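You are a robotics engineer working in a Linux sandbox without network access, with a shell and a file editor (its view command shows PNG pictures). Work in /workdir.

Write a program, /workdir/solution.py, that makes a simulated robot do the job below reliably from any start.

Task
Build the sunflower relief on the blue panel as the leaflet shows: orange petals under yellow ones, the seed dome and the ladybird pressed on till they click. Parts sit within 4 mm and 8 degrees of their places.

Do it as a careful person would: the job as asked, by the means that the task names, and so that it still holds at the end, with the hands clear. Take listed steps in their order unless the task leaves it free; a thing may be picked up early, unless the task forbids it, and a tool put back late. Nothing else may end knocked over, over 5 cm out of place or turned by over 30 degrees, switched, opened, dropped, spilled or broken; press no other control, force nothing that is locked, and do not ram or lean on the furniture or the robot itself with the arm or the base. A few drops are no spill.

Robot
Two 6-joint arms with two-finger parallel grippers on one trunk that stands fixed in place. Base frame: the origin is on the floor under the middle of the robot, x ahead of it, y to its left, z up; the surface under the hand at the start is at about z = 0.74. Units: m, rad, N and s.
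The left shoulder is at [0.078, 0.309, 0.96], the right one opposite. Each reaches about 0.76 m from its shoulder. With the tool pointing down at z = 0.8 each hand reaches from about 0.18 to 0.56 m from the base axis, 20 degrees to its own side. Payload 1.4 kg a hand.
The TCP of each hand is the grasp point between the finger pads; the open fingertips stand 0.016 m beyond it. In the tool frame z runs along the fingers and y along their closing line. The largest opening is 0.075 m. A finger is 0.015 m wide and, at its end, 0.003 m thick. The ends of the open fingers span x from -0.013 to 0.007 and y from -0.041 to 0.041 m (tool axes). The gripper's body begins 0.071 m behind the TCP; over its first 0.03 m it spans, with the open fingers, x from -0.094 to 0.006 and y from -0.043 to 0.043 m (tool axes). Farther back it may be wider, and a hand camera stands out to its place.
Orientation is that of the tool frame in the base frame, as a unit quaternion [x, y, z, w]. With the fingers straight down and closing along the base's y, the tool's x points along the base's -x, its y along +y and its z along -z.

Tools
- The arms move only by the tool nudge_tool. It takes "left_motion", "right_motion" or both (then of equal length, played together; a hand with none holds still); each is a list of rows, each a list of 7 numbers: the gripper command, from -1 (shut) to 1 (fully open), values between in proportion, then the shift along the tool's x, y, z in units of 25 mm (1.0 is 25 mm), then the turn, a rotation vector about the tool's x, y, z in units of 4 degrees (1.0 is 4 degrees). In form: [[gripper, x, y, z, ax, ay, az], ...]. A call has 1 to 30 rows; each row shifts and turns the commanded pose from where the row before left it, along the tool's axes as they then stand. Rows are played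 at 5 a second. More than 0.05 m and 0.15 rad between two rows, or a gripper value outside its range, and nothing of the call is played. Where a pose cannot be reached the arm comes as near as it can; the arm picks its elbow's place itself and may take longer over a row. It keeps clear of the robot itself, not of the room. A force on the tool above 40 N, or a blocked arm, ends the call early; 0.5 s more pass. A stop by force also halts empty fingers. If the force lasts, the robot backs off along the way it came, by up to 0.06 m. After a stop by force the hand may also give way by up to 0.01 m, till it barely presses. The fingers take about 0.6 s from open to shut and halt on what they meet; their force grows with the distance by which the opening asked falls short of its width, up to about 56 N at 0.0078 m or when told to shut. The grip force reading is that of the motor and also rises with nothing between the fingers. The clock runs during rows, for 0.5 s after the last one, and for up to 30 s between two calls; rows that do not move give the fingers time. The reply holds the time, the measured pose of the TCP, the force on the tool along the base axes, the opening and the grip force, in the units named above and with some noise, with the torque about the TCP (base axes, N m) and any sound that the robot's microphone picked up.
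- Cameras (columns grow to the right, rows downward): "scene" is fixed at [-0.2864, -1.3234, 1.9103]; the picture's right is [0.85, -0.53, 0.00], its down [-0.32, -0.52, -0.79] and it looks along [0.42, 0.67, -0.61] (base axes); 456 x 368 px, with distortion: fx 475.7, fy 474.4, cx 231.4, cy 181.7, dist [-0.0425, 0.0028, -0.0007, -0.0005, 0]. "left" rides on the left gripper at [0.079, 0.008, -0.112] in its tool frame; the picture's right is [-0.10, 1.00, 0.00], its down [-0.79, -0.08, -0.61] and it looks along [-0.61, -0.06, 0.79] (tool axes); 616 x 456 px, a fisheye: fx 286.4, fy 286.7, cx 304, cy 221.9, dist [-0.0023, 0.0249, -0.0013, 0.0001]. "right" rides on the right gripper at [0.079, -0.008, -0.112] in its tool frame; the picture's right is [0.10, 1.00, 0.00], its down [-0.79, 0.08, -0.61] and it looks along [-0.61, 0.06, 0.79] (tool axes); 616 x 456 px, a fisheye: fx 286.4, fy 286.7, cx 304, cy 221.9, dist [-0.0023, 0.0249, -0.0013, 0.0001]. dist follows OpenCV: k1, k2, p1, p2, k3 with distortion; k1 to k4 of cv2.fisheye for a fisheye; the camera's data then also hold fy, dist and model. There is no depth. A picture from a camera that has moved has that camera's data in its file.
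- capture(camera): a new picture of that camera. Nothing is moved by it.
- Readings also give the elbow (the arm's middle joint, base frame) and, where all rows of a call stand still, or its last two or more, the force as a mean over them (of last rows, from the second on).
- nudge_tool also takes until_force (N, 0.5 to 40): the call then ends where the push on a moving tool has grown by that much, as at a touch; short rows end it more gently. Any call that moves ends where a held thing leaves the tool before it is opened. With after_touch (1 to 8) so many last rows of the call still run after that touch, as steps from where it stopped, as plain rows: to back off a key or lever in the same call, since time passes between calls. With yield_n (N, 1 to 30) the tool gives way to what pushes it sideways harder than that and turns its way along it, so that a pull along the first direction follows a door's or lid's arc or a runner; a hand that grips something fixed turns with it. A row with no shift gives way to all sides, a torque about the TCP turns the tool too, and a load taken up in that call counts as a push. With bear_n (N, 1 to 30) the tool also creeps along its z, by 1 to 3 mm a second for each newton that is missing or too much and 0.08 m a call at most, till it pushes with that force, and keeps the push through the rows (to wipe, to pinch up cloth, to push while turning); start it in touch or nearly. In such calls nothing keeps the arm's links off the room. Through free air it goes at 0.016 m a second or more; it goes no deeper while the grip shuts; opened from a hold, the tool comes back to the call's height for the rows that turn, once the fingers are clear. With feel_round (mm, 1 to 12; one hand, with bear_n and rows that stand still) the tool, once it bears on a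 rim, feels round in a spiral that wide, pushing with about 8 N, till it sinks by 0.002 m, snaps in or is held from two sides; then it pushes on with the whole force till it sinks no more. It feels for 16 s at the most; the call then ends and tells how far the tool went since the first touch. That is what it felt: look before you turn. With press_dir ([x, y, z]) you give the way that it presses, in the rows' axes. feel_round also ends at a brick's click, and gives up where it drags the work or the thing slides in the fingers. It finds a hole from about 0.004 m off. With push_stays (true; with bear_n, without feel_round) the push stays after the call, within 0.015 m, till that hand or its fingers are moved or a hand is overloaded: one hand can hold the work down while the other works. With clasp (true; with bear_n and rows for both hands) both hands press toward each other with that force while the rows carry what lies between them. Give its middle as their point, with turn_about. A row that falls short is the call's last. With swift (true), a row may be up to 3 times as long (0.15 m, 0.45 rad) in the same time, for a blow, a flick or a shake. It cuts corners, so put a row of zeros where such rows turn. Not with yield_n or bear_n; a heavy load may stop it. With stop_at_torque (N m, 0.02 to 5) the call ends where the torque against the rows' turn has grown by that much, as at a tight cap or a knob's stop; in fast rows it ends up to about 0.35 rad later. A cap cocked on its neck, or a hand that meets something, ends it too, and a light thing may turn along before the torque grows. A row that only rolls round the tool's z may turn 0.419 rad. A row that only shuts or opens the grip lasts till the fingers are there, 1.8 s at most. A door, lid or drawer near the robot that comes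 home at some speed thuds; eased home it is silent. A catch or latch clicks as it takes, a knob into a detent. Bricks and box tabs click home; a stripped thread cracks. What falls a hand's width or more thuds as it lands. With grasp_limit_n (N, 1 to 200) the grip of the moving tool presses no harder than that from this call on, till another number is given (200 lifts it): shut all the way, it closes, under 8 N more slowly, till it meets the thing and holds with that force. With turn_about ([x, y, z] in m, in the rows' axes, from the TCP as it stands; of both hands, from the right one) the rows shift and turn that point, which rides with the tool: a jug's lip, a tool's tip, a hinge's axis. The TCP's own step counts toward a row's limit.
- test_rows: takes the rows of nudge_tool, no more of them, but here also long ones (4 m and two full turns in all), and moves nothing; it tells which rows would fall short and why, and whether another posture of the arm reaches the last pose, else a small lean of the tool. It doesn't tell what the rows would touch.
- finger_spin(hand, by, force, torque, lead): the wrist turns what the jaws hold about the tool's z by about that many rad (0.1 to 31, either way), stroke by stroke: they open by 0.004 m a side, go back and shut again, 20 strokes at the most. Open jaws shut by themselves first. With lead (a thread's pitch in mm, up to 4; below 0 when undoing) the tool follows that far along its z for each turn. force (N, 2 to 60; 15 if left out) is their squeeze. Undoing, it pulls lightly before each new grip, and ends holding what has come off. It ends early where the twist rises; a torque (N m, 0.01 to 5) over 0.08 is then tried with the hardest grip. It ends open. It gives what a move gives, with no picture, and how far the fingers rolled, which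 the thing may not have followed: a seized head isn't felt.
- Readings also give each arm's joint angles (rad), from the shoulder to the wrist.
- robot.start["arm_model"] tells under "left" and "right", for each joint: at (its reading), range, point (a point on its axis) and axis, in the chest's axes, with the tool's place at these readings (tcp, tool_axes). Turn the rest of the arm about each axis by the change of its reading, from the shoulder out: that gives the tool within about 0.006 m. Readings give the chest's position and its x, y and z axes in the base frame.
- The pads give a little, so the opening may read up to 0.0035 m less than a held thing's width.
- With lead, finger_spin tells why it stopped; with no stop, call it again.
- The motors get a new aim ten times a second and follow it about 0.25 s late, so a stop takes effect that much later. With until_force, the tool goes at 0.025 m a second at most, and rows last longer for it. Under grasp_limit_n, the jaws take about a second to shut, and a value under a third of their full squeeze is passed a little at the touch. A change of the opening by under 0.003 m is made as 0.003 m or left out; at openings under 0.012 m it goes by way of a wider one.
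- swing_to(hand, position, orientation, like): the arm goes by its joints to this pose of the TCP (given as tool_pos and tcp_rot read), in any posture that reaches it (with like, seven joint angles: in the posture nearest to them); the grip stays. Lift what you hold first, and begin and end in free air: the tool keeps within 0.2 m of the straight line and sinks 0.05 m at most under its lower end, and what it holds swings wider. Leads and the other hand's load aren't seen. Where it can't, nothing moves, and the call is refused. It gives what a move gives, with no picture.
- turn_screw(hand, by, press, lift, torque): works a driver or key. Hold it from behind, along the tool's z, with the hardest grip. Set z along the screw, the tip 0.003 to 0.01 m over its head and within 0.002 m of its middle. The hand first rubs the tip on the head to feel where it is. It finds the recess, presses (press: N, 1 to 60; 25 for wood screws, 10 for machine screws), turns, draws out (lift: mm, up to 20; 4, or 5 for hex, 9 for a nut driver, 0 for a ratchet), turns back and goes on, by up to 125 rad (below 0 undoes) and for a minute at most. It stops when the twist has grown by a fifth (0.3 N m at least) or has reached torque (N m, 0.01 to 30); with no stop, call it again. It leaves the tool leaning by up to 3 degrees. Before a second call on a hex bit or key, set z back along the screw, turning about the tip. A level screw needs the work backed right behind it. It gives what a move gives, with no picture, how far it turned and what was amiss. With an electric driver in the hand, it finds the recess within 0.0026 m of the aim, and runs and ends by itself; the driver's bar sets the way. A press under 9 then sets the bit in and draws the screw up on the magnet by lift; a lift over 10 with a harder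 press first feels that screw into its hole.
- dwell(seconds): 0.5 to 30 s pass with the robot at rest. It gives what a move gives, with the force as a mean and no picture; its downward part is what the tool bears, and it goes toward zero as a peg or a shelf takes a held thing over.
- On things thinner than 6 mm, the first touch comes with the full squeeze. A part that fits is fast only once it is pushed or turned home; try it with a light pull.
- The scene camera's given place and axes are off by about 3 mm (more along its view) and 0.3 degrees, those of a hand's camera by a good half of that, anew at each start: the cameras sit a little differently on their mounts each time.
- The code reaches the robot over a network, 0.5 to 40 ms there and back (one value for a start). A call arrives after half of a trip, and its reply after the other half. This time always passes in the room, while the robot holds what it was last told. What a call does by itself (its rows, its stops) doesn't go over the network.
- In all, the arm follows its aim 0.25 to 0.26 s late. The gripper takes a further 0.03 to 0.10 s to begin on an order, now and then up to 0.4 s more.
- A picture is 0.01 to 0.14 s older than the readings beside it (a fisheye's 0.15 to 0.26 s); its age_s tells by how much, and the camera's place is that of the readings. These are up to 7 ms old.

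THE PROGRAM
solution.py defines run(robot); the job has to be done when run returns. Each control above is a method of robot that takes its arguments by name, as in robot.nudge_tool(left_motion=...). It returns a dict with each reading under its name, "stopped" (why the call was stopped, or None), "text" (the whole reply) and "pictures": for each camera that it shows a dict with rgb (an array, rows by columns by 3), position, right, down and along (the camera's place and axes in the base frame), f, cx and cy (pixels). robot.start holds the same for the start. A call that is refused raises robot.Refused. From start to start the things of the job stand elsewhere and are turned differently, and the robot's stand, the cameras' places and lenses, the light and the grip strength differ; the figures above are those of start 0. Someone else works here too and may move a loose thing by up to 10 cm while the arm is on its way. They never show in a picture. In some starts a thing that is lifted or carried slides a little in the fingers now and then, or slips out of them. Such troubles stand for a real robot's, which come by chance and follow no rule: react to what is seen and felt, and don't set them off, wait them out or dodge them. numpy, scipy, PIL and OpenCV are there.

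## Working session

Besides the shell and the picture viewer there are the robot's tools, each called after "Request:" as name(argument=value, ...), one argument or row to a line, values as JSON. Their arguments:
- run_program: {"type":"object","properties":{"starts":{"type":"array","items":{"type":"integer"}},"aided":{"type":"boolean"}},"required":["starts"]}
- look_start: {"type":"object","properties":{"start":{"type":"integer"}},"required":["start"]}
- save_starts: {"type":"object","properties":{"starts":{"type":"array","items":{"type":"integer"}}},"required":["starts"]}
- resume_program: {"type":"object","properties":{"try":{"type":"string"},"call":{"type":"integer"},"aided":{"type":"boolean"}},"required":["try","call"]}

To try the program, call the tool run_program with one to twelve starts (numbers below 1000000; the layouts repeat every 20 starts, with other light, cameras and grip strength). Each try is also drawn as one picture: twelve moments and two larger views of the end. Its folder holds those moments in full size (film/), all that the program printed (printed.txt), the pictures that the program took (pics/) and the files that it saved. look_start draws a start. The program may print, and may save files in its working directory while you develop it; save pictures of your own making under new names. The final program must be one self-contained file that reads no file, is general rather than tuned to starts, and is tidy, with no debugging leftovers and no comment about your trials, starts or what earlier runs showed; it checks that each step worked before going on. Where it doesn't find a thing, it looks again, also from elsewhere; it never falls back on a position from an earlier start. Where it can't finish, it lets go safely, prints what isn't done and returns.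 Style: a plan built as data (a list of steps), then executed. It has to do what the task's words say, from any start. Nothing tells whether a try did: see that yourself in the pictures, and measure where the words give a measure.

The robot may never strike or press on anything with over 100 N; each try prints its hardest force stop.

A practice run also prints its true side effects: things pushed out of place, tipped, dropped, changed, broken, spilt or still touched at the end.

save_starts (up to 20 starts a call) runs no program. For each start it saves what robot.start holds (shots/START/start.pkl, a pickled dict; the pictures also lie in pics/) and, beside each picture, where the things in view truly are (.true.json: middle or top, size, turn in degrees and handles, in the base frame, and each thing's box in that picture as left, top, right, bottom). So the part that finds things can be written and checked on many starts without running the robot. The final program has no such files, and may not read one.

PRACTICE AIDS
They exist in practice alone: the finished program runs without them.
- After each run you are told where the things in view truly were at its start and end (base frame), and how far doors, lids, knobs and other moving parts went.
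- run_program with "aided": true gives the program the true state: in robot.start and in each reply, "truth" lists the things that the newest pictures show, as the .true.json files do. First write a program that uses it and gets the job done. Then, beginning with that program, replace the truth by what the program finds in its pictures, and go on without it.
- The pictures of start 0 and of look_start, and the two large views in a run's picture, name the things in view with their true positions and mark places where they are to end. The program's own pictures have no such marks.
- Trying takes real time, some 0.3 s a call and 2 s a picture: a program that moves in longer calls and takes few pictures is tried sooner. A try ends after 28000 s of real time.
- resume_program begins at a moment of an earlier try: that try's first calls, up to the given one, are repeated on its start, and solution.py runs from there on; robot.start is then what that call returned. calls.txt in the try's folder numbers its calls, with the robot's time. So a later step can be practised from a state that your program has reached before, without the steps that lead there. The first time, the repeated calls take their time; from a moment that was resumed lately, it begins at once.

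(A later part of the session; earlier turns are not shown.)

```bash
cd /workdir && cat src/d_arm.py src/e_world.py
```

```text
# ---------------------------------------------------------------- arms

# Joints, the same for both arms: heading, shoulder, elbow, wrist pitch, wrist lean and roll.
UPPER_ARM, FOREARM, FOREARM_KINK = 264.0, np.hypot(245, 60), np.arctan2(60, 245)
SHOULDER_OUT, WRIST_DROP, WRIST_TO_TCP = 20.0, 74.0, np.array([44, 0, 166.3])
LOWEST = np.array([-2.5, -1.53, 0.25, -1.53, -1.53, -2.05])
HIGHEST = np.array([2.5, 2.05, 2.8, 1.53, 1.53, 2.05])
FULL_OPENING = 75.0
SHELF = (158, 473, 897)  # its front, sides and top


class Trouble(Exception):
    """Something didn't go as meant, so the builder has to look again and plan anew."""


def attitude(heading, pitch, lean, roll):
    return turn([0, 0, heading]) @ turn([0, -pitch, 0]) @ turn([lean, 0, 0]) @ DOWN @ turn([0, 0, roll])


class Arm:
    """One arm. Its methods take and give true poses: the readings, put right by its calibration."""

    def __init__(self, robot, side):
        self.robot, self.side = robot, side
        self.root = np.array([60.0, 300.0 if side == 'left' else -300.0, 960.0])
        self.errors = np.zeros(7)  # of the six joint readings and of the height
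        self.gain = np.ones(3, np.float32)  # of the camera's colours
        self.clicks = 0
        self.take(robot.start)
        self.aim, self.opening = self.read, FULL_OPENING
        self.lens = self.lens_as_read = inv(self.read) @ View(robot.start['pictures'][side]).cam

    def take(self, reply):
        value = lambda name: reply[f'{self.side}_{name}']
        self.read = frame(Rotation.from_quat(value('tcp_rot')).as_matrix(), np.array(value('tool_pos')) * 1e3)
        self.width, self.angles = value('width') * 1e3, value('joint angles')
        self.force = np.array(reply.get(f'{self.side}_mean force', value('ft_force')))
        self.clicks += any(sound in str(reply.get('heard')) for sound in ('snap', 'click'))

    def links(self, joints):
        """The places of the elbow and the wrist, and the tool's pose."""
        heading, shoulder, elbow, wrist, lean, roll = joints
        pitch = np.pi - shoulder - elbow - FOREARM_KINK - wrist
        way = lambda slope: np.array([np.sin(slope) * np.cos(heading), np.sin(slope) * np.sin(heading), np.cos(slope)])
        middle = self.root + SHOULDER_OUT * way(np.pi / 2) + UPPER_ARM * way(shoulder)
        end = middle + FOREARM * way(shoulder + elbow)
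        rot = attitude(heading, pitch, lean, roll)
        return middle, end, frame(rot, end + WRIST_DROP * way(np.pi - pitch) + rot @ WRIST_TO_TCP)

    def joints(self, pose):
        """The joints that give this pose; the elbow's angle is negative where the arm is too short."""
        wrist = pose[:3, 3] - pose[:3, :3] @ WRIST_TO_TCP - self.root
        heading = np.arctan2(wrist[1], wrist[0])
        along = turn([0, 0, -heading]) @ pose[:3, 2]
        lean, pitch = np.arcsin(along[1]), np.arctan2(along[0], -along[2])
        out = np.hypot(*wrist[:2]) - WRIST_DROP * np.sin(pitch) - SHOULDER_OUT
        up = wrist[2] + WRIST_DROP * np.cos(pitch)
        cosine = (out ** 2 + up ** 2 - UPPER_ARM ** 2 - FOREARM ** 2) / (2 * UPPER_ARM * FOREARM)
        elbow = np.arccos(max(cosine, -1)) if cosine < 1 else 1 - cosine
        shoulder = np.arctan2(out, up) - np.arctan2(FOREARM * np.sin(elbow), UPPER_ARM + FOREARM * np.cos(elbow))
        x = attitude(heading, pitch, lean, 0).T @ pose[:3, 0]
        return np.array([heading, shoulder, elbow, np.pi - pitch - shoulder - elbow - FOREARM_KINK, lean,
                         np.arctan2(x[1], x[0])])

    def truly(self, read, nudge=0.0):
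        errors = self.errors + nudge
        return raised(self.links(self.joints(read) + errors[:6])[2], errors[6])

    def readings(self, pose):
        """What the joints read when the tool truly has this pose."""
        return self.joints(raised(pose, -self.errors[6])) - self.errors[:6]

    def room(self, pose):
        """How far (rad) the joints stay from their limits at this pose."""
        joints = self.readings(pose)
        return min((joints - LOWEST).min(), (HIGHEST - joints).min())

    def intrusion(self, pose, points):
        """How far these points of the tool come within the margin that the arm keeps from the robot's own shelf."""
        x, y, z = apply(self.links(self.readings(pose))[2], points).T
        return np.min([SHELF[0] - x, SHELF[1] - abs(y), SHELF[2] - z], 0).max()

    @property
    def pose(self):
        return self.truly(self.read)

    @property
    def lag(self):
        """How far the joints rest behind their aim."""
        return self.joints(self.aim) - self.joints(self.read)

    def posture(self, heading, radius, height, pitch=0.0, lean=0.0, roll=0.0):
        """The tool's pose from its place around the arm's root and its attitude in degrees."""
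        place = [*(self.root[:2] + radius * np.array([np.cos(heading * DEG), np.sin(heading * DEG)])), height]
        return frame(attitude(*np.radians([heading, pitch, lean, roll])), place)

    def path(self, start, joints, stride):
        """Poses along a joint move, which is bent to change its height evenly; a short one is made straight."""
        first, end = self.joints(start), self.links(joints)[2]
        length = np.linalg.norm(end[:3, 3] - start[:3, 3])
        count = int(max(1.2 * length / stride, np.linalg.norm(joints - first) / 0.1) + 1)
        even = slice(0 if length < 150 else 2, 3)
        for share in np.arange(1, count + 1) / count:
            pose = self.links(first + share * (joints - first))[2]
            pose[even, 3] = start[even, 3] + share * (end[even, 3] - start[even, 3])
            yield pose

    def row(self, aim):
        step, self.aim = untwist(inv(self.aim) @ aim), aim
        return [2 * self.opening / FULL_OPENING - 1, *(step[:3] / 25).tolist(), *(step[3:] / DEG / 4).tolist()]

    def play(self, rows, rest):
        """Plays the rows and lets the arm come to rest."""
        rows = rows + [self.row(self.aim)] * rest
        for first in range(0, len(rows), 30):
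            reply = self.robot.nudge_tool(**{f'{self.side}_motion': rows[first:first + 30]})
            self.take(reply)
            if reply['stopped']:
                self.take(self.robot.dwell(seconds=1.0))
                self.aim = self.read
                raise Trouble(f'the {self.side} arm stopped: {reply["stopped"]}')

    def move(self, *poses, stride=30.0, lag=0.0, rest=2):
        """Through these poses at so many mm a row, with the joints aimed beyond them by the lag."""
        self.play([self.row(aim) for pose in poses for aim in self.path(self.aim, self.readings(pose) + lag, stride)], rest)

    def set_opening(self, opening):
        self.opening = float(np.clip(opening, 0, FULL_OPENING))
        self.play([], rest=3)

    def restate_aim(self):
        """In free air, gives the arm its present pose outright, for a stop leaves its aim unknown."""
        self.aim = self.read
        self.take(self.robot.swing_to(hand=self.side, position=(self.aim[:3, 3] / 1e3).tolist(), like=list(self.angles),
                                      orientation=Rotation.from_matrix(self.aim[:3, :3]).as_quat().tolist()))

    def look(self):
        view = View(self.robot.capture(camera=self.side)['pictures'][self.side], self.gain)
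        view.arm, view.read, view.width = self, view.cam @ inv(self.lens_as_read), round(self.width * 4) / 4
        return self.register(view)

    def register(self, view):
        """Gives a view the camera's pose and the hand as the calibration now has them."""
        view.tool = self.truly(view.read)
        view.cam, view.hand = view.tool @ self.lens, (hand_model(view.width), view.tool)
        return view


# ---------------------------------------------------------------- what lies where

class Thing:
    """A thing at one place. evidence: the outline points seen of it there. tries: the moves begun on it."""

    def __init__(self, kind, pose):
        self.kind, self.pose, self.evidence, self.tries = kind, pose, 0, Counter()

    def reluctance(self, way):
        """The cost of trying this thing again, most of all in the same way."""
        return self.tries[way] + 0.3 * sum(self.tries.values())

    def matches(self, kind, pose, gate):
        turned = abs(yaw_of(inv(self.pose) @ kind.like(pose, self.pose)))
        return kind is self.kind and apart(pose, self.pose) < gate and turned < (3 if kind is PANEL else 20)

    def clashes(self, other):
        """Whether the two take up the same room."""
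        if apart(self.pose, other.pose) > self.kind.radius + other.kind.radius:
            return False
        points = apply(inv(other.pose) @ self.pose, self.kind.points * [0.8, 0.6, 0] + [0, 0, self.kind.height / 2])
        return any(((points @ solid.planes[:, :3].T + solid.planes[:, 3]).max(1) < -1).any()
                   for solid in other.kind.model.solids)


# A thing as one picture had it: the arm and its reading, the thing's pose from the camera and how sure that is.
Sighting = namedtuple('Sighting', 'arm read thing seen info')


def check_part(view, kind, guess, others, sigma=spread(6, 6, 3, 0.7, 0.7, 15)):
    """The fit of such a part near the guess, the right way round, if the picture bears it out."""
    fits = [view.fit(kind.model, way, others, sigma, (7, 4, 2, 2))
            for way in ((guess, guess @ flat(yaw=180)) if kind.symmetry == 360 else (guess,))]
    merit = lambda fit: fit.support + (view.slot_depth(kind, fit.pose, others) if kind.slot else 0)
    best = max((fit for fit in fits if fit.support > 0.65 and fit.count > 12), key=merit, default=None)
    return by_pattern(view, best, others, np.arange(0, 360, 8)) if best and kind is LADYBIRD else best


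def by_pattern(view, fit, others, yaws):
    """A fit of the ladybird, with its turn taken from its markings."""
    for yaws in (yaws, np.arange(-20, 21, 2)):
        way = fit.pose @ flat(yaw=view.ladybird_yaw(fit.pose, others, yaws))
        again = view.fit(LADYBIRD.model, way, others, spread(3, 3, 2, 0.7, 0.7, 0.3), (4, 2, 2))
        fit = again if again.count else fit
    return fit


class Bench:
    """The panel and the parts as last seen, and the calibration of the arms that comes from seeing them."""

    def __init__(self, arms):
        self.arms, self.panel, self.relief = arms, None, PANEL.model
        self.loose, self.sightings, self.survey = [], [], []
        self.clutter = self.kit_area = None

    def scene(self, view, panel=None):
        return [view.hand, (self.relief, self.panel.pose if panel is None else panel)]

    def add_to_relief(self, kind, pose):
        solids = [Solid(apply(pose, solid.points), solid.colour) for solid in kind.model.solids]
        self.relief = Model(self.relief.solids + solids, self.relief.lines)

    def track_panel(self, view, guess, others=(), reaches=(12, 7, 4, 2, 2)):
        fit = view.fit(self.relief, guess, [view.hand, *others], spread(5, 5, 4, 1, 1, 1), reaches)
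        return fit if fit.support > 0.62 and fit.count > 100 else None

    def search_panel(self, view, others=()):
        """Looks for the panel anywhere in the view."""
        fits, scene = [], [view.hand, *others]
        for guess in PlanView(view, scene, PANEL_Z, 4.0).guesses(PANEL, gaps=11):
            rough = view.fit(SLAB, raised(guess, PANEL_Z), scene, spread(30, 30, 20, 5, 5, 8), (30, 20, 12, 7, 4)).pose
            fits += [self.track_panel(view, way, others) for way in (rough, rough @ flat(yaw=180))]
        return max(filter(None, fits), key=lambda fit: fit.count, default=None)

    def find_panel(self, view, others=(), gate=10):
        """The panel's pose in this view, or None. Its place is entered anew if it has been moved."""
        fit = (self.panel and self.track_panel(view, self.panel.pose, others)) or self.search_panel(view, others)
        if fit is None:
            return None
        if not self.panel or (gate and not self.panel.matches(PANEL, fit.pose, gate)):
            self.panel = Thing(PANEL, levelled(fit.pose, PANEL_Z))
        self.note(view, self.panel, fit)
        return fit.pose

    def search_parts(self, view, plan, others):
        """Every part that the view shows clearly on the table."""
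        fits = [(kind, check_part(view, kind, raised(guess, TABLE_Z), others))
                for kind in PARTS for guess in plan.guesses(kind)]
        return [(kind, fit) for kind, fit in fits if fit]

    def note(self, view, thing, fit):
        pose = thing.kind.like(fit.pose, thing.pose)
        turned = adjoint(inv(fit.pose) @ pose)
        self.sightings.append(Sighting(view.arm, view.read, thing, inv(view.cam) @ pose, turned.T @ fit.info @ turned))
        thing.evidence += fit.count

    def enter(self, view, kind, fit, gate=12):
        """Notes a part that was seen, as a known one if one lay there."""
        thing = next((thing for thing in self.loose if thing.matches(kind, fit.pose, gate)), None)
        if thing is None:
            thing = Thing(kind, levelled(fit.pose, TABLE_Z))
            self.loose.append(thing)
        self.note(view, thing, fit)
        return thing

    def weed(self, first=None):
        """Of parts that take up the same room, keeps the one that was seen best."""
        kept = []
        for thing in sorted(self.loose, key=lambda thing: (thing is not first, -thing.evidence)):
            if not any(thing.clashes(other) or other.clashes(thing) for other in kept):
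                kept.append(thing)
        self.loose = kept

    def observe(self, view, panel):
        """Brings the loose parts up to date with a view, and gives the fits of those that it shows."""
        others = self.scene(view, panel)
        plan = PlanView(view, others, TABLE_Z + 5, 2.0)
        seen = {self.enter(view, kind, fit): fit for kind, fit in self.search_parts(view, plan, others)}
        self.loose = [thing for thing in self.loose if thing in seen or not plan.lacks(thing.kind, thing.pose)]
        return seen

    def likeliest(self, kind, count):
        return sorted((thing for thing in self.loose if thing.kind is kind), key=lambda thing: -thing.evidence)[:count]

    def calibrate(self, rounds=3):
        """Solves for the arms' errors and the things' places so that all sightings agree."""
        things = {thing: 14 + 3 * i for i, thing in enumerate(dict.fromkeys(seen.thing for seen in self.sightings))}
        prior = np.r_[np.tile([0.015] * 3 + [0.04] * 3 + [3.0], 2), np.tile([1e3, 1e3, 0.2], len(things))] ** -2.0
        for _ in range(rounds):
            normal, stances = np.diag(prior), {}
            pull = -prior * np.r_[self.arms[0].errors, self.arms[1].errors, np.zeros(3 * len(things))]
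            for arm, read, thing, seen, info in self.sightings:
                if id(read) not in stances:
                    tool = arm.truly(read)
                    stances[id(read)] = tool, np.stack([untwist(inv(tool) @ arm.truly(read, nudge)) / 1e-4
                                                        for nudge in np.eye(7) * 1e-4], 1)
                tool, motions = stances[id(read)]
                lever = adjoint(inv(thing.pose) @ tool)
                slope = np.c_[-lever @ motions, np.eye(6)[:, [0, 1, 5]]]
                play = lever * spread(0.8, 0.8, 0.8, 0.2, 0.2, 0.2)
                weight = np.linalg.inv(np.linalg.inv(info + 1e-3 * np.eye(6)) + play @ play.T)
                miss = untwist(inv(thing.pose) @ tool @ arm.lens @ seen)
                weight /= 1 + miss @ weight @ miss / 20
                at = np.r_[7 * self.arms.index(arm) + np.arange(7), things[thing] + np.arange(3)]
                normal[np.ix_(at, at)] += slope.T @ weight @ slope
                pull[at] += slope.T @ weight @ miss
            step = np.linalg.solve(normal, pull)
            for arm, change in zip(self.arms, step[:14].reshape(2, 7)):
                arm.errors = arm.errors + change
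            for thing, (x, y, yaw) in zip(things, step[14:].reshape(-1, 3)):
                thing.pose = thing.pose @ flat(x, y, 0, yaw / DEG)

    def calibrate_lens(self, arm):
        """Finds the camera's place on the hand from the fingers' outlines."""
        for reaches in ((12, 8, 5, 3), (3, 2)):
            info, pull = np.eye(3) / 25, np.zeros(3)
            for view in (arm.register(view) for view in self.survey if view.arm is arm):
                others = self.scene(view)[1:] if self.panel else []
                fit = view.fit(*view.hand, others, spread(4, 4, 4, 0.05, 0.05, 0.05), reaches)
                if fit.support > 0.5:
                    info += fit.info[:3, :3]
                    pull += fit.info[:3, :3] @ (inv(view.tool) @ fit.pose)[:3, 3]
            arm.lens = frame(pos=-np.linalg.solve(info, pull)) @ arm.lens

    def balance(self, arm):
        """Evens out the brightness and the colour cast of this arm's pictures, by the table's grey."""
        views = [view for view in self.survey if view.arm is arm]
        gain = (COLOURS[GREY] / np.median([view.table_colour() for view in views], 0)).astype(np.float32)
        arm.gain = arm.gain * gain
        for view in views:
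            view.rgb *= gain

    def study(self, views):
        """Finds the panel and the parts in the views of a survey and calibrates the arms on them."""
        self.survey += views
        for arm in self.arms:
            self.balance(arm)
            self.calibrate_lens(arm)
        waiting = list(self.survey)
        for view in self.survey * 2:
            if view in waiting and self.find_panel(view.arm.register(view), gate=None) is not None:
                waiting.remove(view)
                self.calibrate()
        if not self.panel:
            return
        for arm in self.arms:
            self.calibrate_lens(arm)
        self.calibrate()
        found, of_panel = [], self.sightings
        for view in self.survey:
            others = self.scene(view.arm.register(view))
            found += [(view, kind, fit._replace(pose=inv(view.cam) @ fit.pose))
                      for kind, fit in self.search_parts(view, PlanView(view, others, TABLE_Z + 5, 2.0), others)]
        for gate in (25, 18):
            self.loose, self.sightings = [], list(of_panel)
            for view, kind, fit in sorted(found, key=lambda entry: -entry[2].count):
                self.enter(view, kind, fit._replace(pose=view.arm.register(view).cam @ fit.pose), gate)
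            self.calibrate()
        self.weed()
        self.kit_area = np.vstack([apply(self.panel.pose, PANEL.points), *(thing.pose[:3, 3] for thing in self.well_seen())])

    def well_seen(self):
        """The things, now or earlier, that more than one picture has shown."""
        return [thing for thing, count in Counter(seen.thing for seen in self.sightings).items() if count > 1]

    def map_clutter(self):
        """Heights of all else on the bench: what the survey's pictures can't show to be empty."""
        known = [(thing.kind.model, thing.pose) for thing in {*self.well_seen(), *self.loose}]
        votes = [view.arm.register(view).clutter_votes(known) for view in self.survey]
        x, y = np.meshgrid(*(start + MAP_GRID * np.arange(1.5, cells, 4) for start, cells in zip(MAP_CORNER, MAP_CELLS)))
        heights, solid = np.full(x.shape, TABLE_Z, np.float32), np.ones(x.shape, bool)
        for z in TABLE_Z + np.arange(6, 300, 12):
            if solid.any():
                points = level(np.c_[x[solid], y[solid]], z)[None]
                solid[solid] = sum(sample(vote, view.project(points), cv2.INTER_NEAREST)[0]
                                   for view, vote in zip(self.survey, votes)) > 0
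                heights[solid] = z + 6
        self.clutter = cv2.resize(heights, MAP_CELLS, interpolation=cv2.INTER_NEAREST)


MAP_CORNER, MAP_GRID, MAP_CELLS = np.array([0, -800]), 2.0, (500, 760)


class Terrain:
    """The heights of everything on the bench, with one thing left out if wanted."""

    def __init__(self, bench, but=None):
        bodies = [(bench.relief, bench.panel.pose)]
        bodies += [(thing.kind.model, thing.pose) for thing in bench.loose if thing is not but]
        solids = [apply(pose, solid.points) for model, pose in bodies for solid in model.solids]
        heights = np.zeros_like(bench.clutter)
        for points in sorted(solids, key=lambda points: points[:, 2].max()):
            paint(heights, self.cells(points), points[:, 2].max())
        self.heights = np.maximum(heights, bench.clutter)

    @staticmethod
    def cells(points):
        return (points[..., :2] - MAP_CORNER) / MAP_GRID

    def read(self, image, points):
        cells = self.cells(points).round().astype(int).clip(0, np.array(MAP_CELLS) - 1)
        return image[cells[..., 1], cells[..., 0]]

    def overlap(self, points):
        """How far the lowest of the points is under the surface; negative if all are clear."""
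        return float((self.read(self.heights, points) - points[..., 2]).max())

    def free_spots(self, kind, area, margin):
        """Poses within the area at which such a part and the fingers beside it have a margin all round."""
        inside = np.zeros(self.heights.shape, np.uint8)
        paint(inside, self.cells(area), 1)
        room = MAP_GRID * cv2.distanceTransform((self.heights <= TABLE_Z).astype(np.uint8), cv2.DIST_L2, 3)
        places = MAP_CORNER + MAP_GRID * 8 * np.argwhere(inside[::8, ::8])[:, ::-1]
        grip, width = kind.grips[0]
        outline = np.vstack([kind.points[kind.points[:, 2] < 1.5], apply(grip, np.outer([1, -1], [0, width / 2 + 6, 0]))])
        for yaw in range(0, kind.symmetry or 1, 20):
            clear = self.read(room, places[:, None] + apply(flat(yaw=yaw), outline)[:, :2]).min(1) >= margin
            yield from (flat(x, y, TABLE_Z, yaw) for x, y in places[clear])
```

```bash
cd /workdir && cat src/f_plan.py src/g_build.py
```

```text
# ---------------------------------------------------------------- choosing moves and routes

# A way for an arm to hold a part at a pose. grip: the tool's pose in the part's frame. seat: where it is seated, if so.
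Hold = namedtuple('Hold', 'cost arm grip width pose opening seat', defaults=[0, None])
# action: the builder's method that takes the thing from one hold to the other. way: the number of the arm and the grip.
Move = namedtuple('Move', 'cost action thing way take leave')

GAPS, SNUG, SHUT = (8, 6, 4, 2.5), (2.5,), (0.1,)  # beside each open finger: to take a part, to leave it, to press


def cheapest(options):
    return min(options, key=lambda option: option.cost)


def dearer(option, extra):
    return option._replace(cost=option.cost + extra)


def strain(arm, tool):
    """How awkward a pose of the tool is for the joints; infinite if they can't take it and rise from it."""
    above = raised(tool, 30)
    room = min(arm.room(tool), arm.room(above))
    if room < 0.05:
        return np.inf
    joints = arm.readings(above)
    return 2 * max(0, 0.25 - room) + max(0, 0.8 - joints[2]) + 0.05 * abs(joints[5]) + (180 - tilt_of(tool)) / 150


def hold(arm, grip, width, pose, terrain, gaps=GAPS):
    """The hold with the widest of the gaps that there is room for, and its cost."""
    tool, options = pose @ grip, [Hold(np.inf, arm, grip, width, pose)]
    cost = strain(arm, tool)
    for gap in gaps if cost < np.inf else ():
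        opening = min(width + 2 * gap, FULL_OPENING)
        points = hand_points(opening)
        depth = max(terrain.overlap(apply(tool, points)) - 2.5, arm.intrusion(tool, points))
        if depth < 12:
            options.append(Hold(cost + 0.3 * (gaps[0] / gap - 1) + (depth > 0) * (4 + depth / 4), arm, grip, width, pose, opening))
        if depth <= 0:
            break
    return cheapest(options)


def outward(arm, pose):
    return np.r_[unit(pose[:2, 3] - arm.root[:2]), 0]


class Planner:
    """Chooses the next move toward filling these seats: straight in, by way of a free spot, or a drag into reach."""

    def __init__(self, bench, kind, seats):
        self.bench, self.kind, self.seats, self.terrain = bench, kind, seats, Terrain(bench)

    def holds(self, pose, terrain, gaps=GAPS):
        """For each arm and grip, the best hold of the part at this pose."""
        return [cheapest(hold(arm, *grip, pose @ turned, terrain, gaps) for turned in self.kind.turns)
                for arm, grip in product(self.bench.arms, self.kind.grips)]

    def seatings(self):
        options = [[dearer(option, seat.reluctance(way))._replace(seat=seat)
                    for way, option in enumerate(self.holds(self.bench.panel.pose @ seat.pose, self.terrain, SNUG))]
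                   for seat in self.seats]
        return [cheapest(same_way) for same_way in zip(*options)]

    def spots(self):
        """A sample of the poses at which a part can be laid down."""
        for margin in (20, 12, 6):
            spots = list(self.terrain.free_spots(self.kind, self.bench.kit_area, margin))
            picked = np.random.default_rng(0).permutation(len(spots))[:200 // len(self.kind.turns)]
            yield from (spots[i] for i in picked)
            if len(spots) > 40:
                return

    def relayings(self, seatings):
        """For each arm and grip, the best spot to lay the part down at, counting its way on to a seat."""
        options = [[dearer(option, np.inf) for option in seatings]]
        for spot in self.spots():
            holds = self.holds(spot, self.terrain)
            onward = min(take.cost + leave.cost for take, leave in zip(holds, seatings))
            options.append([dearer(option, 1 + onward) for option in holds])
        return [cheapest(same_way) for same_way in zip(*options)]

    def touches(self, thing, terrain):
        """Holds with shut fingers, pressing on the part or raking it from behind, and the ways they can pull it."""
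        kind, compass = self.kind, [flat(yaw=yaw)[:3, 0] for yaw in range(0, 360, 30)]
        for arm, along in product(self.bench.arms, np.linspace(-0.7, 0.7, 5) * kind.radius):
            out = outward(arm, thing.pose)
            heading, point = np.arctan2(out[1], out[0]), apply(thing.pose, [along, 0, 0])
            body = (apply(thing.pose, kind.points) - point) @ turn([0, 0, heading])
            behind = point + out * (body[abs(body[:, 1]) < 6, 0].max(initial=0) + 8) + [0, 0, 3]
            on_top = point + [0, 0, kind.height]
            styles = [(pitch, 0, on_top, 0, compass) for pitch in (0, 20, 35, 45, 50) if kind.height < 10]
            styles += [(pitch, roll, behind, 1, [-out]) for pitch, roll in product((45, 55), (-90, 90))]
            for pitch, roll, tip, cost, ways in styles:
                tool = fingertip_at(attitude(heading, pitch * DEG, 0, roll * DEG), tip, 1)
                yield dearer(hold(arm, inv(thing.pose) @ tool, 0, thing.pose, terrain, SHUT), cost + abs(along) / 20), ways

    def drag(self, thing, terrain):
        """The drag that leaves the thing easiest to take."""
        touches = [(dearer(touch, thing.reluctance(-1 - i)), -1 - i, ways)
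                   for i, (touch, ways) in enumerate(self.touches(thing, terrain))]
        touch, way, directions = min(touches, key=lambda entry: entry[0].cost)
        underside, ends = self.kind.points[self.kind.points[:, 2] < 0.5], [dearer(touch, np.inf)]
        for direction in directions if touch.cost < np.inf else ():
            bumps = 0
            for length in range(20, 181, 20):
                pose = flat(*(length * direction)) @ thing.pose
                end = hold(touch.arm, touch.grip, 0, pose, terrain, SHUT)
                depth = terrain.overlap(apply(pose, underside * [1.1, 1.3, 1]))
                if end.cost > touch.cost + 3 or depth > 10:
                    break
                bumps += depth > 2
                distance = min(np.linalg.norm(pose[:2, 3] - arm.root[:2]) for arm in self.bench.arms)
                prospect = min(cheapest(self.holds(pose, terrain)).cost, 3 + max(0, distance - 540) / 25)
                ends.append(end._replace(cost=prospect + bumps + length / 500))
        end = cheapest(ends)
        return Move(2.5 + touch.cost + end.cost, 'drag', thing, way, touch, end)

    def next_move(self):
        """The best move, or None if there is no part at hand that can be moved."""
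        terrains = {thing: Terrain(self.bench, but=thing) for thing in self.bench.likeliest(self.kind, len(self.seats))}
        takes = {thing: self.holds(thing.pose, terrain) for thing, terrain in terrains.items()}

        def carries(action, leaves):
            return [Move(take.cost + leave.cost + thing.reluctance(way), action, thing, way, take, leave)
                    for thing in takes for way, (take, leave) in enumerate(zip(takes[thing], leaves))]

        if not takes:
            return None
        seatings = self.seatings()
        move = cheapest(carries('seat', seatings))
        if move.cost > 1.5:
            move = cheapest([move, *carries('relay', self.relayings(seatings))])
        if move.cost > 3.5:
            move = cheapest([move, *(self.drag(thing, terrain) for thing, terrain in terrains.items())])
        return move if move.cost < 20 else None

    def set_down(self, held):
        """The best hold near by at which to lay down a part that is held so."""
        options = [hold(held.arm, held.grip, held.width, spot @ turned, self.terrain)
                   for spot in self.spots() for turned in self.kind.turns]
        return cheapest([dearer(held, np.inf), *(dearer(option, apart(option.pose, held.arm.pose) / 300) for option in options)])


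def over(arm, pose, height, radius=np.inf):
    """The pose lifted till the TCP is that high, and drawn in to the radius or as far as the arm needs."""
    out, elbow = outward(arm, pose), min(0.5, arm.readings(pose)[2])
    beyond = max(0, (pose[:3, 3] - arm.root) @ out - radius)
    lifted = flat(*(-beyond * out[:2]), max(0, height - pose[2, 3])) @ pose
    for _ in range(50):
        if arm.readings(lifted)[2] >= elbow:
            break
        lifted = flat(*(-3 * out)) @ lifted
    return lifted


def route(arm, terrain, goal, points):
    """Poses that take the tool, with these points riding on it, up, across and down to the goal."""
    start, ways, padded = arm.pose, [], cv2.dilate(terrain.heights, square(15))
    if np.linalg.norm(untwist(inv(start) @ goal) * [1, 1, 1, 100, 100, 100]) < 25:
        return [goal]

    def risk(pose):
        elbow, wrist, _ = arm.links(arm.joints(pose))
        body = np.vstack([apply(pose, points), np.linspace(elbow, wrist, 8) - [0, 0, 50]])
        lack = (terrain.read(padded, body) - body[:, 2]).max() + 20, arm.intrusion(pose, points), -500 * arm.room(pose)
        return np.maximum(lack, 0).sum()

    for height, radius in product((825, 850, 900, 970), (np.inf, 430, 320)):
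        way = [over(arm, start, height), over(arm, start, height, radius), over(arm, goal, height, radius), over(arm, goal, height)]
        way = way[::3] if radius == np.inf else way
        total = sum(risk(pose) for a, b in zip(way, way[1:]) for pose in arm.path(a, arm.joints(b), 15))
        ways.append((total + (height - 825) / 10 + (radius < np.inf) * 10, way))
        if total == 0:
            break
    return [*min(ways, key=lambda entry: entry[0])[1], goal]


# ---------------------------------------------------------------- the job

# seats: the parts' poses in the panel's frame. peg: how far what they go on stands above the seat.
Step = namedtuple('Step', 'kind seats peg clicks')
PLAN = [
    Step(STEM, [flat(-83.08, 0)], 7.2, False),
    Step(LEAF, [at @ flat(-LEAF.slot) for at in LEAF_TABS], 8, False),
    Step(ORANGE_PETAL, [FLOWER @ flat(yaw=yaw) @ flat(53) for yaw in range(30, 360, 60)], 8, False),
    Step(YELLOW_PETAL, [FLOWER @ flat(yaw=yaw) @ flat(53, 0, 9.1) for yaw in range(0, 360, 60)], 8, False),
    Step(RING, [FLOWER @ flat(z=17.2)], 17.3, False),
    Step(DOME, [FLOWER @ flat(z=25.4)], 9, True),
    Step(LADYBIRD, [LADYBIRD_PIN], 6.85, True),
]

# Postures as Arm.posture takes them.
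SURVEY = {
    'right': ((-55, 260, 890, 0, 8, -10), (-25, 300, 890, 0, -8, 10), (-25, 440, 890, 15, -8, -25), (5, 430, 900, 15, 0, 30),
              (5, 290, 860, -5, -8, -10), (35, 340, 890, 5, 8, 40), (35, 460, 900, 20, 8, 30), (-5, 380, 910, 8, 0, -15)),
    'left': ((-10, 480, 980, 22, 0, -10), (-30, 500, 970, 22, -8, -10), (-50, 450, 940, 12, 8, -40), (-45, 330, 940, 0, -8, -30),
             (-40, 240, 960, -10, 0, 0), (-25, 380, 960, 8, 8, 20), (-5, 290, 980, 5, 0, 10), (10, 240, 980, -10, 0, 0)),
}
PARKED = {'right': (-35, 270, 900), 'left': (40, 270, 980)}


class Builder:
    def __init__(self, robot):
        self.arms = [Arm(robot, side) for side in SURVEY]
        self.bench = Bench(self.arms)
        self.arm = None  # the one that is at work
        self.held = None  # its hold, while it has a part
        self.panel = None  # the panel's pose as its last picture had it

    # -------- getting about

    def survey(self):
        views = []
        for arm in self.arms:
            for posture in SURVEY[arm.side]:
                arm.move(arm.posture(*posture))
                views.append(arm.look())
            arm.move(arm.posture(*PARKED[arm.side]))
        self.bench.study(views)

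    def travel(self, arm, goal, kind=None):
        """Takes the arm to the goal, with a part of this kind in its hold, once the other arm is out of the way."""
        if arm is not self.arm:
            self.park()
        self.arm, points = arm, hand_points(round(arm.opening))
        if kind:
            points = np.vstack([points, apply(inv(self.held.grip), kind.points)])
        arm.move(*route(arm, Terrain(self.bench), goal, points))
        if np.linalg.norm(arm.aim[:3, 3] - arm.read[:3, 3]) > 25:
            raise Trouble(f'the {arm.side} arm fell short')

    def park(self):
        if self.arm:
            self.travel(self.arm, self.arm.posture(*PARKED[self.arm.side]))
            self.arm = None

    def look_round(self):
        """One picture, with which the panel and the loose parts are brought up to date."""
        view = self.arm.look()
        self.panel = self.bench.find_panel(view)
        seen = self.bench.observe(view, self.panel)
        return view, seen

    def search(self, near):
        """Looks from one more place each time that it is asked, beginning near this pose."""
        places = [(arm, arm.posture(heading, radius, 870, pitch, 0, 25 * (-1) ** i))
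                  for arm in self.arms for i, heading in enumerate(range(-75, 76, 25))
                  for radius, pitch in ((240, -10), (330, 0), (430, 10), (520, 25))]
        for arm, pose in sorted(places, key=lambda place: apart(place[1], near))[:24]:
            if hold(arm, np.eye(4), FULL_OPENING, raised(pose, -30), Terrain(self.bench), SNUG).cost < 3:
                arm.opening = FULL_OPENING
                self.travel(arm, pose)
                self.look_round()
                yield True

    # -------- taking and leaving parts

    def approach(self, thing, take, height):
        """Hovers over a part till a picture has it where it is expected, and gives its pose there."""
        arm, kind, pose = take.arm, thing.kind, take.pose
        for _ in range(3):
            self.travel(arm, over(arm, pose @ take.grip, (pose @ take.grip)[2, 3] + height))
            view, seen = self.look_round()
            fit = seen.get(thing) or check_part(view, kind, pose, self.bench.scene(view, self.panel))
            found = fit and self.bench.enter(view, kind, fit)
            self.bench.loose = [other for other in self.bench.loose if other is not thing or found is thing]
            self.bench.weed(first=found)
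            if found is not thing:
                raise Trouble(f'the {kind.name} is not where it was seen')
            expected, pose = pose, levelled(kind.like(fit.pose, pose), fit.pose[2, 3])
            if apart(pose, expected) < 6 and abs(yaw_of(inv(expected) @ pose)) < 10:
                return pose
            if strain(arm, pose @ take.grip) == np.inf:
                break
        raise Trouble(f'the {kind.name} is hard to get at')

    def pick(self, thing, take):
        arm, kind = take.arm, thing.kind
        arm.opening = take.opening
        tool = self.approach(thing, take, 25) @ take.grip
        lag = 0.7 * arm.lag
        arm.move(raised(tool, 11), raised(tool, -4), stride=8, lag=lag, rest=3)
        log('down', six(inv(tool @ inv(take.grip)) @ arm.pose @ inv(take.grip)), arm.force)
        if arm.pose[2, 3] > tool[2, 3] + 5:
            raise Trouble(f'the fingers met something beside the {kind.name}')
        arm.set_opening(0)
        if abs(arm.width + 1 - take.width) > 3:
            raise Trouble(f'the fingers hold {arm.width:.0f} mm, which is no {kind.name}')
        self.held = take
        self.bench.loose.remove(thing)
        arm.move(raised(tool, 15), stride=10, lag=lag, rest=0)
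        arm.move(over(arm, tool, 825), lag=lag)
        view = arm.look()
        self.check_hold(view, kind, self.bench.scene(view), spread(3, 1, 2, 1, 4, 4))

    def check_hold(self, view, kind, others, sigma=spread(1.5, 0.5, 1, 1, 2, 2)):
        """Measures how the part lies in the fingers."""
        if abs(self.arm.width + 1 - self.held.width) > 6:
            raise Trouble(f'the {kind.name} has slipped from the fingers')
        expected = view.tool @ inv(self.held.grip)
        fit = view.fit(kind.model, expected, others, sigma, (7, 4, 2, 2))
        if fit.support < 0.75:
            slides = [twist([x, 0, z, 0, pitch * DEG, 0]) for x, z, pitch in product((-6, 0, 6), (-3, 0), (-12, 0, 12))]
            fits = [view.fit(kind.model, expected @ slide, others, spread(4, 1, 3, 1, 8, 4), (7, 4, 2, 2)) for slide in slides]
            fit = max([fit, *fits], key=lambda fit: fit.support * fit.count)
        log('hand', six(inv(expected) @ fit.pose), round(fit.support, 2), fit.count, round(self.arm.width, 1))
        if fit.support < 0.5:
            raise Trouble(f'the {kind.name} is not seen in the fingers')
        self.held = self.held._replace(grip=inv(kind.like(fit.pose, expected)) @ view.tool)

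    def let_go(self, opening):
        """Eases off, opens the fingers and rises clear."""
        arm, tool = self.arm, self.arm.pose
        arm.move(tool)
        arm.set_opening(opening)
        self.held = None
        arm.move(raised(tool, 20), stride=10, rest=0)
        arm.move(over(arm, tool, tool[2, 3] + 45), stride=15, rest=0)
        arm.set_opening(FULL_OPENING)

    def lay_down(self, kind, leave):
        arm, tool = self.arm, leave.pose @ self.held.grip
        self.travel(arm, raised(tool, 25), kind)
        view = arm.look()
        self.check_hold(view, kind, self.bench.scene(view))
        tool = leave.pose @ self.held.grip
        arm.move(raised(tool, 8), raised(tool, -5), stride=6, lag=0.7 * arm.lag, rest=3)
        self.let_go(leave.opening)
        self.bench.loose.append(Thing(kind, leave.pose))
        self.look_round()

    # -------- seating parts

    def sight(self, kind, goal):
        """One picture of the panel and the held part; gives how far the part's sockets are off their goal."""
        view = self.arm.look()
        part = [(kind.model, view.tool @ inv(self.held.grip))]
        fit = self.bench.track_panel(view, self.panel, part, (7, 4, 2, 2))
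        if fit is None:
            raise Trouble('the panel is not where it was seen')
        self.panel = fit.pose
        self.check_hold(view, kind, self.bench.scene(view, self.panel))
        miss = apply(inv(self.panel @ goal) @ view.tool @ inv(self.held.grip), kind.sockets) - kind.sockets
        log('miss', miss.ravel(), round(fit.support, 2), fit.count, self.arm.force)
        return miss

    def hover(self, step, goal):
        """Carries the part to above its goal, wherever the panel proves to be."""
        arm, kind, height = self.arm, step.kind, max(step.peg + 20, 44 - goal[2, 3])
        self.panel = self.bench.panel.pose
        for _ in range(4):
            if hold(arm, self.held.grip, self.held.width, self.panel @ goal, Terrain(self.bench), SNUG).cost == np.inf:
                break
            self.travel(arm, raised(self.panel @ goal @ self.held.grip, height), kind)
            view = arm.look()
            expected, self.panel = self.panel, self.bench.find_panel(view, [(kind.model, view.tool @ inv(self.held.grip))])
            if self.panel is None:
                raise Trouble('the panel is not seen')
            self.check_hold(view, kind, self.bench.scene(view, self.panel))
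            if apart(expected @ goal, self.panel @ goal) < 10:
                return
        raise Trouble(f'the {kind.name} can not be seated in this hold')

    def thread(self, step, goal):
        """Lines the part up over its peg and lowers it; tells whether it went on."""
        arm, kind, peg = self.arm, step.kind, step.peg
        tool = lambda height: raised(self.panel @ goal @ self.held.grip, height)
        arm.move(tool(peg + 19), tool(peg + 13), stride=6, lag=0.7 * arm.lag)
        self.sight(kind, goal)
        lag = arm.lag
        for _ in range(4):
            arm.move(tool(peg + 9), tool(peg + 3), stride=5, lag=lag)
            if abs(self.sight(kind, goal)[:, :2]).max() < 0.7:
                break
            lag = (lag + arm.lag) / 2
        lag = arm.lag
        arm.move(tool(peg - 4), stride=2.5, lag=lag, rest=3)
        for radius in (1.5, 3, 0):
            if self.sight(kind, goal)[:, 2].max() < peg - 2.2:
                arm.move(tool(-3), stride=2.5, lag=lag, rest=3)
                return True
            spiral = [flat(yaw=turned) @ flat(radius * turned / 900) for turned in range(40, 901, 40) if radius]
            arm.move(*[frame(pos=at[:3, 3]) @ tool(peg - 4) for at in spiral], tool(peg - 4), lag=lag, rest=3)
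        return False

    def inspect(self, kind, goal):
        """The pose in the panel's frame of a part that has been left on its peg."""
        view = self.arm.look()
        self.panel = self.bench.find_panel(view, [(kind.model, self.panel @ goal)])
        if self.panel is None:
            raise Trouble('the panel is not seen')
        fit = view.fit(kind.model, self.panel @ goal, self.bench.scene(view, self.panel), spread(2, 2, 3, 3, 3, 4), (7, 4, 2, 2))
        off = inv(self.panel @ goal) @ kind.like(fit.pose, self.panel @ goal)
        log('left', six(off), round(fit.support, 2), fit.count)
        if fit.support < 0.6 or np.hypot(*off[:2, 3]) > 3.5 or abs(yaw_of(off)) > 7:
            raise Trouble(f'the {kind.name} is not on its peg')
        return goal @ off

    def press(self, step, goal, seat):
        """Presses on top of the part with the fingertips: lightly, or till it clicks."""
        kind, terrain = step.kind, Terrain(self.bench)
        top = apply(goal, [kind.slot / 2, 0, kind.height])
        options = [hold(self.arm, flat(*top, yaw) @ tilted, 4, self.panel, terrain, SHUT)
                   for yaw in range(0, 360, 30) for tilted in TILTED]
        way = min(range(len(options)), key=lambda i: options[i].cost + seat.tries[-1 - i])
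        seat.tries[-1 - way] += 1
        arm, grip = self.arm, options[way].grip
        self.travel(arm, raised(self.panel @ grip, 30))
        self.inspect(kind, goal)
        arm.opening, tool, clicks, lag = 4, self.panel @ grip, arm.clicks, 0.7 * arm.lag
        arm.move(raised(tool, 12), raised(tool, 5), stride=5, lag=lag, rest=3)
        lag = arm.lag
        for depth in range(8, 60, 6):
            arm.move(raised(tool, -depth), stride=3, lag=lag, rest=3)
            log('press', depth, arm.pose[:3, 3] - tool[:3, 3], arm.force, arm.clicks)
            if arm.clicks > clicks or arm.force[2] > (30 if step.clicks else 8) or apart(arm.pose, tool) > 6:
                break
        arm.move(tool, raised(tool, 20), stride=10, rest=0)
        arm.move(over(arm, tool, tool[2, 3] + 35), stride=15, rest=0)
        arm.set_opening(FULL_OPENING)

    def secure(self, step, goal, seat, clicks):
        """Sees to it that a part on its peg is home; gives its pose in the panel's frame."""
        for presses in range(4):
            pose = self.inspect(step.kind, goal)
            proud = (apply(inv(goal) @ pose, step.kind.sockets)[:, 2].max() > 2 or tilt_of(pose) > 3) and presses < 2
            if self.arm.clicks > clicks if step.clicks else not proud:
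                return pose
            self.press(step, goal, seat)
        raise Trouble(f'the {step.kind.name} did not click')

    # -------- the moves

    def seat(self, step, move):
        kind, seat = step.kind, move.leave.seat
        goal = inv(self.bench.panel.pose) @ move.leave.pose
        self.pick(move.thing, move.take)
        seat.tries[move.way] += 1
        clicks = self.arm.clicks
        self.hover(step, goal)
        if not any(self.thread(step, goal) for _ in range(3)):
            raise Trouble(f'the {kind.name} does not go on')
        self.let_go(move.leave.opening)
        self.bench.add_to_relief(kind, levelled(self.secure(step, goal, seat, clicks), goal[2, 3]))
        return seat

    def relay(self, step, move):
        self.pick(move.thing, move.take)
        self.lay_down(step.kind, move.leave)

    def drag(self, step, move):
        arm, take = move.take.arm, move.take
        arm.opening = 50
        tool = self.approach(move.thing, take, 65) @ take.grip
        end = frame(pos=move.leave.pose[:3, 3] - take.pose[:3, 3]) @ tool
        arm.opening = 0
        arm.move(over(arm, tool, tool[2, 3] + 30), raised(tool, 12), stride=8, rest=3)
        lag = 0.7 * arm.lag
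        arm.move(raised(tool, -4.5), stride=5, lag=lag, rest=3)
        log('touch', arm.pose[:3, 3] - tool[:3, 3], arm.force)
        arm.move(raised(end, -4.5), stride=8, lag=lag, rest=3)
        log('pulled', arm.pose[:3, 3] - end[:3, 3], arm.force)
        arm.move(raised(end, 25), over(arm, end, end[2, 3] + 65), stride=15, rest=0)
        arm.set_opening(50)
        self.look_round()

    def recover(self, kind):
        """After trouble: lifts the hand clear, lays down what it still holds, and looks."""
        arm = self.arm
        if self.held and arm.width < self.held.width - 8:
            self.held = None
        if not self.held and arm.opening < arm.width:
            arm.set_opening(arm.width + 5)
        arm.move(raised(arm.pose, 20), over(arm, arm.pose, 825), stride=15)
        arm.restate_aim()
        if self.held:
            leave = Planner(self.bench, kind, []).set_down(self.held)
            self.lay_down(kind, leave)
        else:
            arm.set_opening(FULL_OPENING)
            self.look_round()

    def do(self, step, seats):
        """Fills the step's seats, striking each one off the list."""
        kind, bench = step.kind, self.bench
        looks, troubled = self.search(bench.panel.pose), False
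        for _ in range(30 + 8 * len(seats)):
            try:
                if troubled:
                    self.recover(kind)
                    looks, troubled = self.search(self.arm.pose), False
                bench.calibrate(1)
                bench.weed()
                bench.map_clutter()
                move = Planner(bench, kind, seats).next_move()
                if move is None:
                    log('search', kind.name)
                    if not next(looks, False):
                        return
                    continue
                log('==', kind.name, move.action, move.take.arm.side, move.way, round(move.take.cost, 2), round(move.leave.cost, 2), move.take.pose[:2, 3], move.leave.pose[:2, 3])
                move.thing.tries[move.way] += 1
                filled = getattr(self, move.action)(step, move)
                seats[:] = [seat for seat in seats if seat is not filled]
                if not seats:
                    return
            except Trouble as trouble:
                print(f'{trouble}; looking again')
                troubled = True


def run(robot):
    builder = Builder(robot)
    left = [(step, [Thing(step.kind, pose) for pose in step.seats]) for step in PLAN]
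    builder.survey()
    for step, seats in left:
        builder.do(step, seats)
        if seats:
            break
    builder.park()
    missing = [f'{len(seats)} x {step.kind.name}' for step, seats in left if seats]
    print('Not done: ' + ', '.join(missing) if missing else 'The sunflower is built.')
```

```bash
cd /workdir && cat exp/dbg.py && cat dev/p1.py && cat dev/m8.py && cat dev/ds.py && ls runs dev exp && ls runs/013_start1 | head -20
```

```text
import pickle,time,traceback
np.set_printoptions(precision=1,suppress=True,linewidth=170)
def six(T): u=untwist(T); return np.r_[u[:3],u[3:]/DEG]
class Rec:
    def __init__(s,robot): s.r=robot; s.start=robot.start; s.log=[]; s.Refused=robot.Refused
    def __getattr__(s,n):
        def f(**k):
            r=getattr(s.r,n)(**k); s.log.append((n,k,r)); return r
        return f
REC=[]; LINES=[]; say=print
def log(*a): LINES.append(' '.join(map(str,(len(REC[0].log),)+a)))
def print(*a): log('!!',*a); say(len(REC[0].log),*a)
job=run
def run(robot):
    REC[:]=[Rec(robot)]; LINES.clear(); t=time.process_time()
    try: job(REC[0])
    except Exception: print(traceback.format_exc()[-900:])
    say('calls',len(REC[0].log),'cpu',round(time.process_time()-t))
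    open('log.txt','w').write('\n'.join(LINES)+'\n'); pickle.dump((robot.start,REC[0].log),open('log.pkl','wb'))
from m8 import *
SEATS=[(STEM,[flat(-83.08,0)]),(LEAF,[at@flat(24.56) for at in LEAF_TABS]),(ORANGE_PETAL,[FLOWER@flat(yaw=a)@flat(53) for a in range(30,360,60)]),
(YELLOW_PETAL,[FLOWER@flat(yaw=a)@flat(53,0,9.1) for a in range(0,360,60)]),(RING,[FLOWER@flat(z=17.2)]),(DOME,[FLOWER@flat(z=25.4)]),(LADYBIRD,[LADYBIRD_PIN])]
def mapimg(B):
    h=Terrain(B).heights; im=cv2.applyColorMap((np.sqrt((h-740).clip(0,250)/250)*255).astype(np.uint8),cv2.COLORMAP_JET)
    return im
for s in map(int,sys.argv[1:]):
    t=time.time(); robot,arms,B,views=surveyed(path(s)); B.study(views); B.map_clutter(); out=[]; im=mapimg(B)
    for kind,seats in SEATS:
        seats=[Thing(kind,p) for p in seats]; out.append('\n  '+kind.name[:6]+':')
        for n in range(20):
            if not seats: break
            m=Planner(B,kind,seats).next_move()
            if m is None: out.append(f'NONE({len(B.likeliest(kind,9))})'); break
            tilt=round(180-tilt_of(m.take.grip))
            out.append(f'{m.action[0]}{m.take.arm.side[0].upper()}{tilt}[{m.take.cost:.1f}+{m.leave.cost:.1f}]')
            B.loose.remove(m.thing)
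            if m.action=='seat': seats.remove(m.leave.seat); B.add_to_relief(kind,m.leave.seat.pose)
            else:
                th=Thing(kind,m.leave.pose); th.evidence=999; B.loose.append(th)
                c=lambda P:tuple(Terrain.cells(P[:3,3]).round().astype(int).tolist()); cv2.arrowedLine(im,c(m.take.pose),c(m.leave.pose),(255,255,255) if m.action=='relay' else (0,0,255),1,tipLength=.05)
                if m.action=='drag': out.append(f'{m.take.pose[:2,3].round()}>{m.leave.pose[:2,3].round()}')
    print(s,f'{time.time()-t:.0f}s',' '.join(out),flush=True)
    cv2.imwrite(f'/tmp/map{s}.png',np.transpose(im,(1,0,2))[::-1,::-1])
from ds import *
import glob
K={k.name:k for k in PARTS+(PANEL,)}
def path(s): return glob.glob(f'../runs/01[12]_start{s}/log.pkl')[0]
def truth(st):
    return [({'green leaf':'leaf','flower stem':'stem','blue relief panel':'panel'}.get(t['name'],t['name']),tpose(t)) for t in st]
if __name__=='__main__':
  for s in map(int,sys.argv[1:]):
    t=time.time(); robot,arms,B,views=surveyed(path(s)); B.study(views)
    T=truth(robot.start['truth']); P=[p for n,p in T if n=='panel'][0]; M=P@inv(B.panel.pose)
    n=lambda t:sum(x.thing is t for x in B.sightings); out=[]
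    for th in B.loose:
        c=[p for nm,p in T if nm==th.kind.name and apart(p,M@th.pose)<12]
        if not c or n(th)<2 or (th.kind.slot and abs(yaw_of(inv(c[0])@M@th.pose))>10): out.append(f"{th.kind.name}{'*' if c else ''}@{th.pose[0,3]:.0f},{th.pose[1,3]:.0f}x{n(th)}"+(f" yaw{yaw_of(inv(c[0])@M@th.pose):.0f}" if c else ''))
    miss=[(nm,p[:2,3].round()) for nm,p in T if nm!='panel' and not any(th.kind.name==nm and apart(p,M@th.pose)<12 for th in B.loose)]
    print(s,f'{time.time()-t:.0f}s',n(B.panel),(B.panel.pose[:2,3]-P[:2,3]).round(),[round(a.errors[6]) for a in arms],out,'MISS',miss,flush=True)
    pickle.dump([dict(rgb=v.rgb.astype(np.float16),cam=v.cam,tool=v.tool,width=v.width,focal=v.focal,centre=v.centre,dist=v.dist,free=v.free) for v in views]+[[(t.kind.name,t.pose,n(t)) for t in [B.panel]+B.loose]],open(f'/tmp/st_{s}.pkl','wb'))
from lib import *
import pickle,time,sys
np.set_printoptions(precision=2,suppress=True,linewidth=170)
par5,poses5=pickle.load(open('/workdir/dev/cal5.pkl','rb'))
def tpose(t):
    if 'panel' in t['name']: return flat(t['centre'][0]*1e3,t['centre'][1]*1e3,752,t['yaw']+90)
    return flat(t['centre'][0]*1e3,t['centre'][1]*1e3,740,t['yaw']+90*('stem' in t['name']))
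def dataset(s):
    st,L=pickle.load(open(f'/workdir/runs/005_start{s}/log.pkl','rb'))
    P=tpose([t for t in st['truth'] if 'panel' in t['name']][0]); out=[]
    for i,(r,k) in enumerate(L):
        v=View(k['pictures']['right']); v.read=v.cam; v.cam=P@inv(poses5[s,i]); v.r=r; out.append(v)
    return st,P,out
def tile(v,M,w=(45,25),sc=7,g=1.3):
    gx,gy=np.meshgrid(np.arange(-w[0],w[0],1/sc),np.arange(w[1],-w[1],-1/sc)); return np.clip(sample(v.rgb,v.project(apply(M,np.stack([gx,gy,0*gx],-1))),cv2.INTER_CUBIC)*g,0,255).astype(np.uint8)[...,::-1].copy()
def crop(v,p,r=25,sc=6,gam=.7,pts=None):
    u=v.project(np.array(p,float)); M=np.array([[1/sc,0,u[0]-r],[0,1/sc,u[1]-r]])
    im=cv2.warpAffine(v.rgb,M,(2*r*sc,2*r*sc),flags=cv2.INTER_CUBIC|cv2.WARP_INVERSE_MAP)
    im=(255*(im.clip(0,255)/255)**gam).astype(np.uint8)[...,::-1].copy()
    if pts is not None:
        for q in (v.project(pts)-u+r)*sc: cv2.circle(im,(int(round(q[0])),int(round(q[1]))),1,(255,0,255),-1)
    return im[::-1,::-1]
def mont(tiles,n,out='/workdir/v/a.png'):
    tiles=list(tiles)
    while len(tiles)%n: tiles.append(tiles[0]*0)
    cv2.imwrite(out,np.vstack([np.hstack(tiles[i:i+n]) for i in range(0,len(tiles),n)]))
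def handmask(v):
    cv2.fillPoly(v.free,[np.array([[222,165],[242,165],[232,295],[362,300],[362,178],[385,178],[485,300],[430,456],[170,456],[105,300]])],0)
class Replay:
    def __init__(s,path): s.start,s.log=pickle.load(open(path,'rb')); s.i=0
    def __getattr__(s,n):
        def f(**k):
            while s.log[s.i][0]!=n: s.i+=1
            s.i+=1; return s.log[s.i-1][2]
        return f
def surveyed(path):
    robot=Replay(path); arms=[Arm(robot,s) for s in ('right','left')]; B=Bench(arms); views=[]
    for n,k,r in robot.log:
        if len(views)==(16 if path.split("/")[-2]>"013" else 13 if path.split("/")[-2]>"011" else 12): break
        if n=='nudge_tool':
            for a in arms: a.take(r)
        if n=='capture': views.append(arms[k['camera']=='left'].look())
    return robot,arms,B,views
dev:
armcal.py
base0.py
cal1.py
cal2.py
cal3.py
cal4.py
cal5.pkl
cal5.py
ds.py
g1.py
lg.py
lib.py
lib_old.py
m1.py
m10.py
m11.py
m12.py
m13.py
m14.py
m15.py
m16.py
m2.py
m3.py
m4.py
m5.py
m6.py
m7.py
m8.py
m9.py
mk.py
ortho.npy
ov.py
p1.py
parts1.py
poses1.pkl
rp.py
shape.py
small.pkl
small.py
st.py
t1.py
t10.py
t11.py
t12.py
t14.py
t15.py
t16.py
t17.py
t2.py
t3.py
t4.py
t5.py
t6.py
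t7.py
t8.py
t9.py
vis0.py

exp:
dbg.py
e1.py
e2.py
e3.py
e4.py
rec.py

runs:
002_start1
003_start6
004_start6
005_start16
005_start5
005_start6
005_start8
006_start5
007_start5
008_start12
008_start3
008_start4
008_start7
009_start16
009_start19
010_start13
010_start16
010_start19
011_start0
011_start1
011_start2
011_start3
011_start4
011_start5
011_start6
011_start7
011_start8
011_start9
012_start10
012_start11
012_start12
012_start13
012_start14
012_start15
012_start16
012_start17
012_start18
012_start19
013_start1
calls.txt
film
film.png
log.pkl
log.txt
pics
printed.txt
solution.py
```

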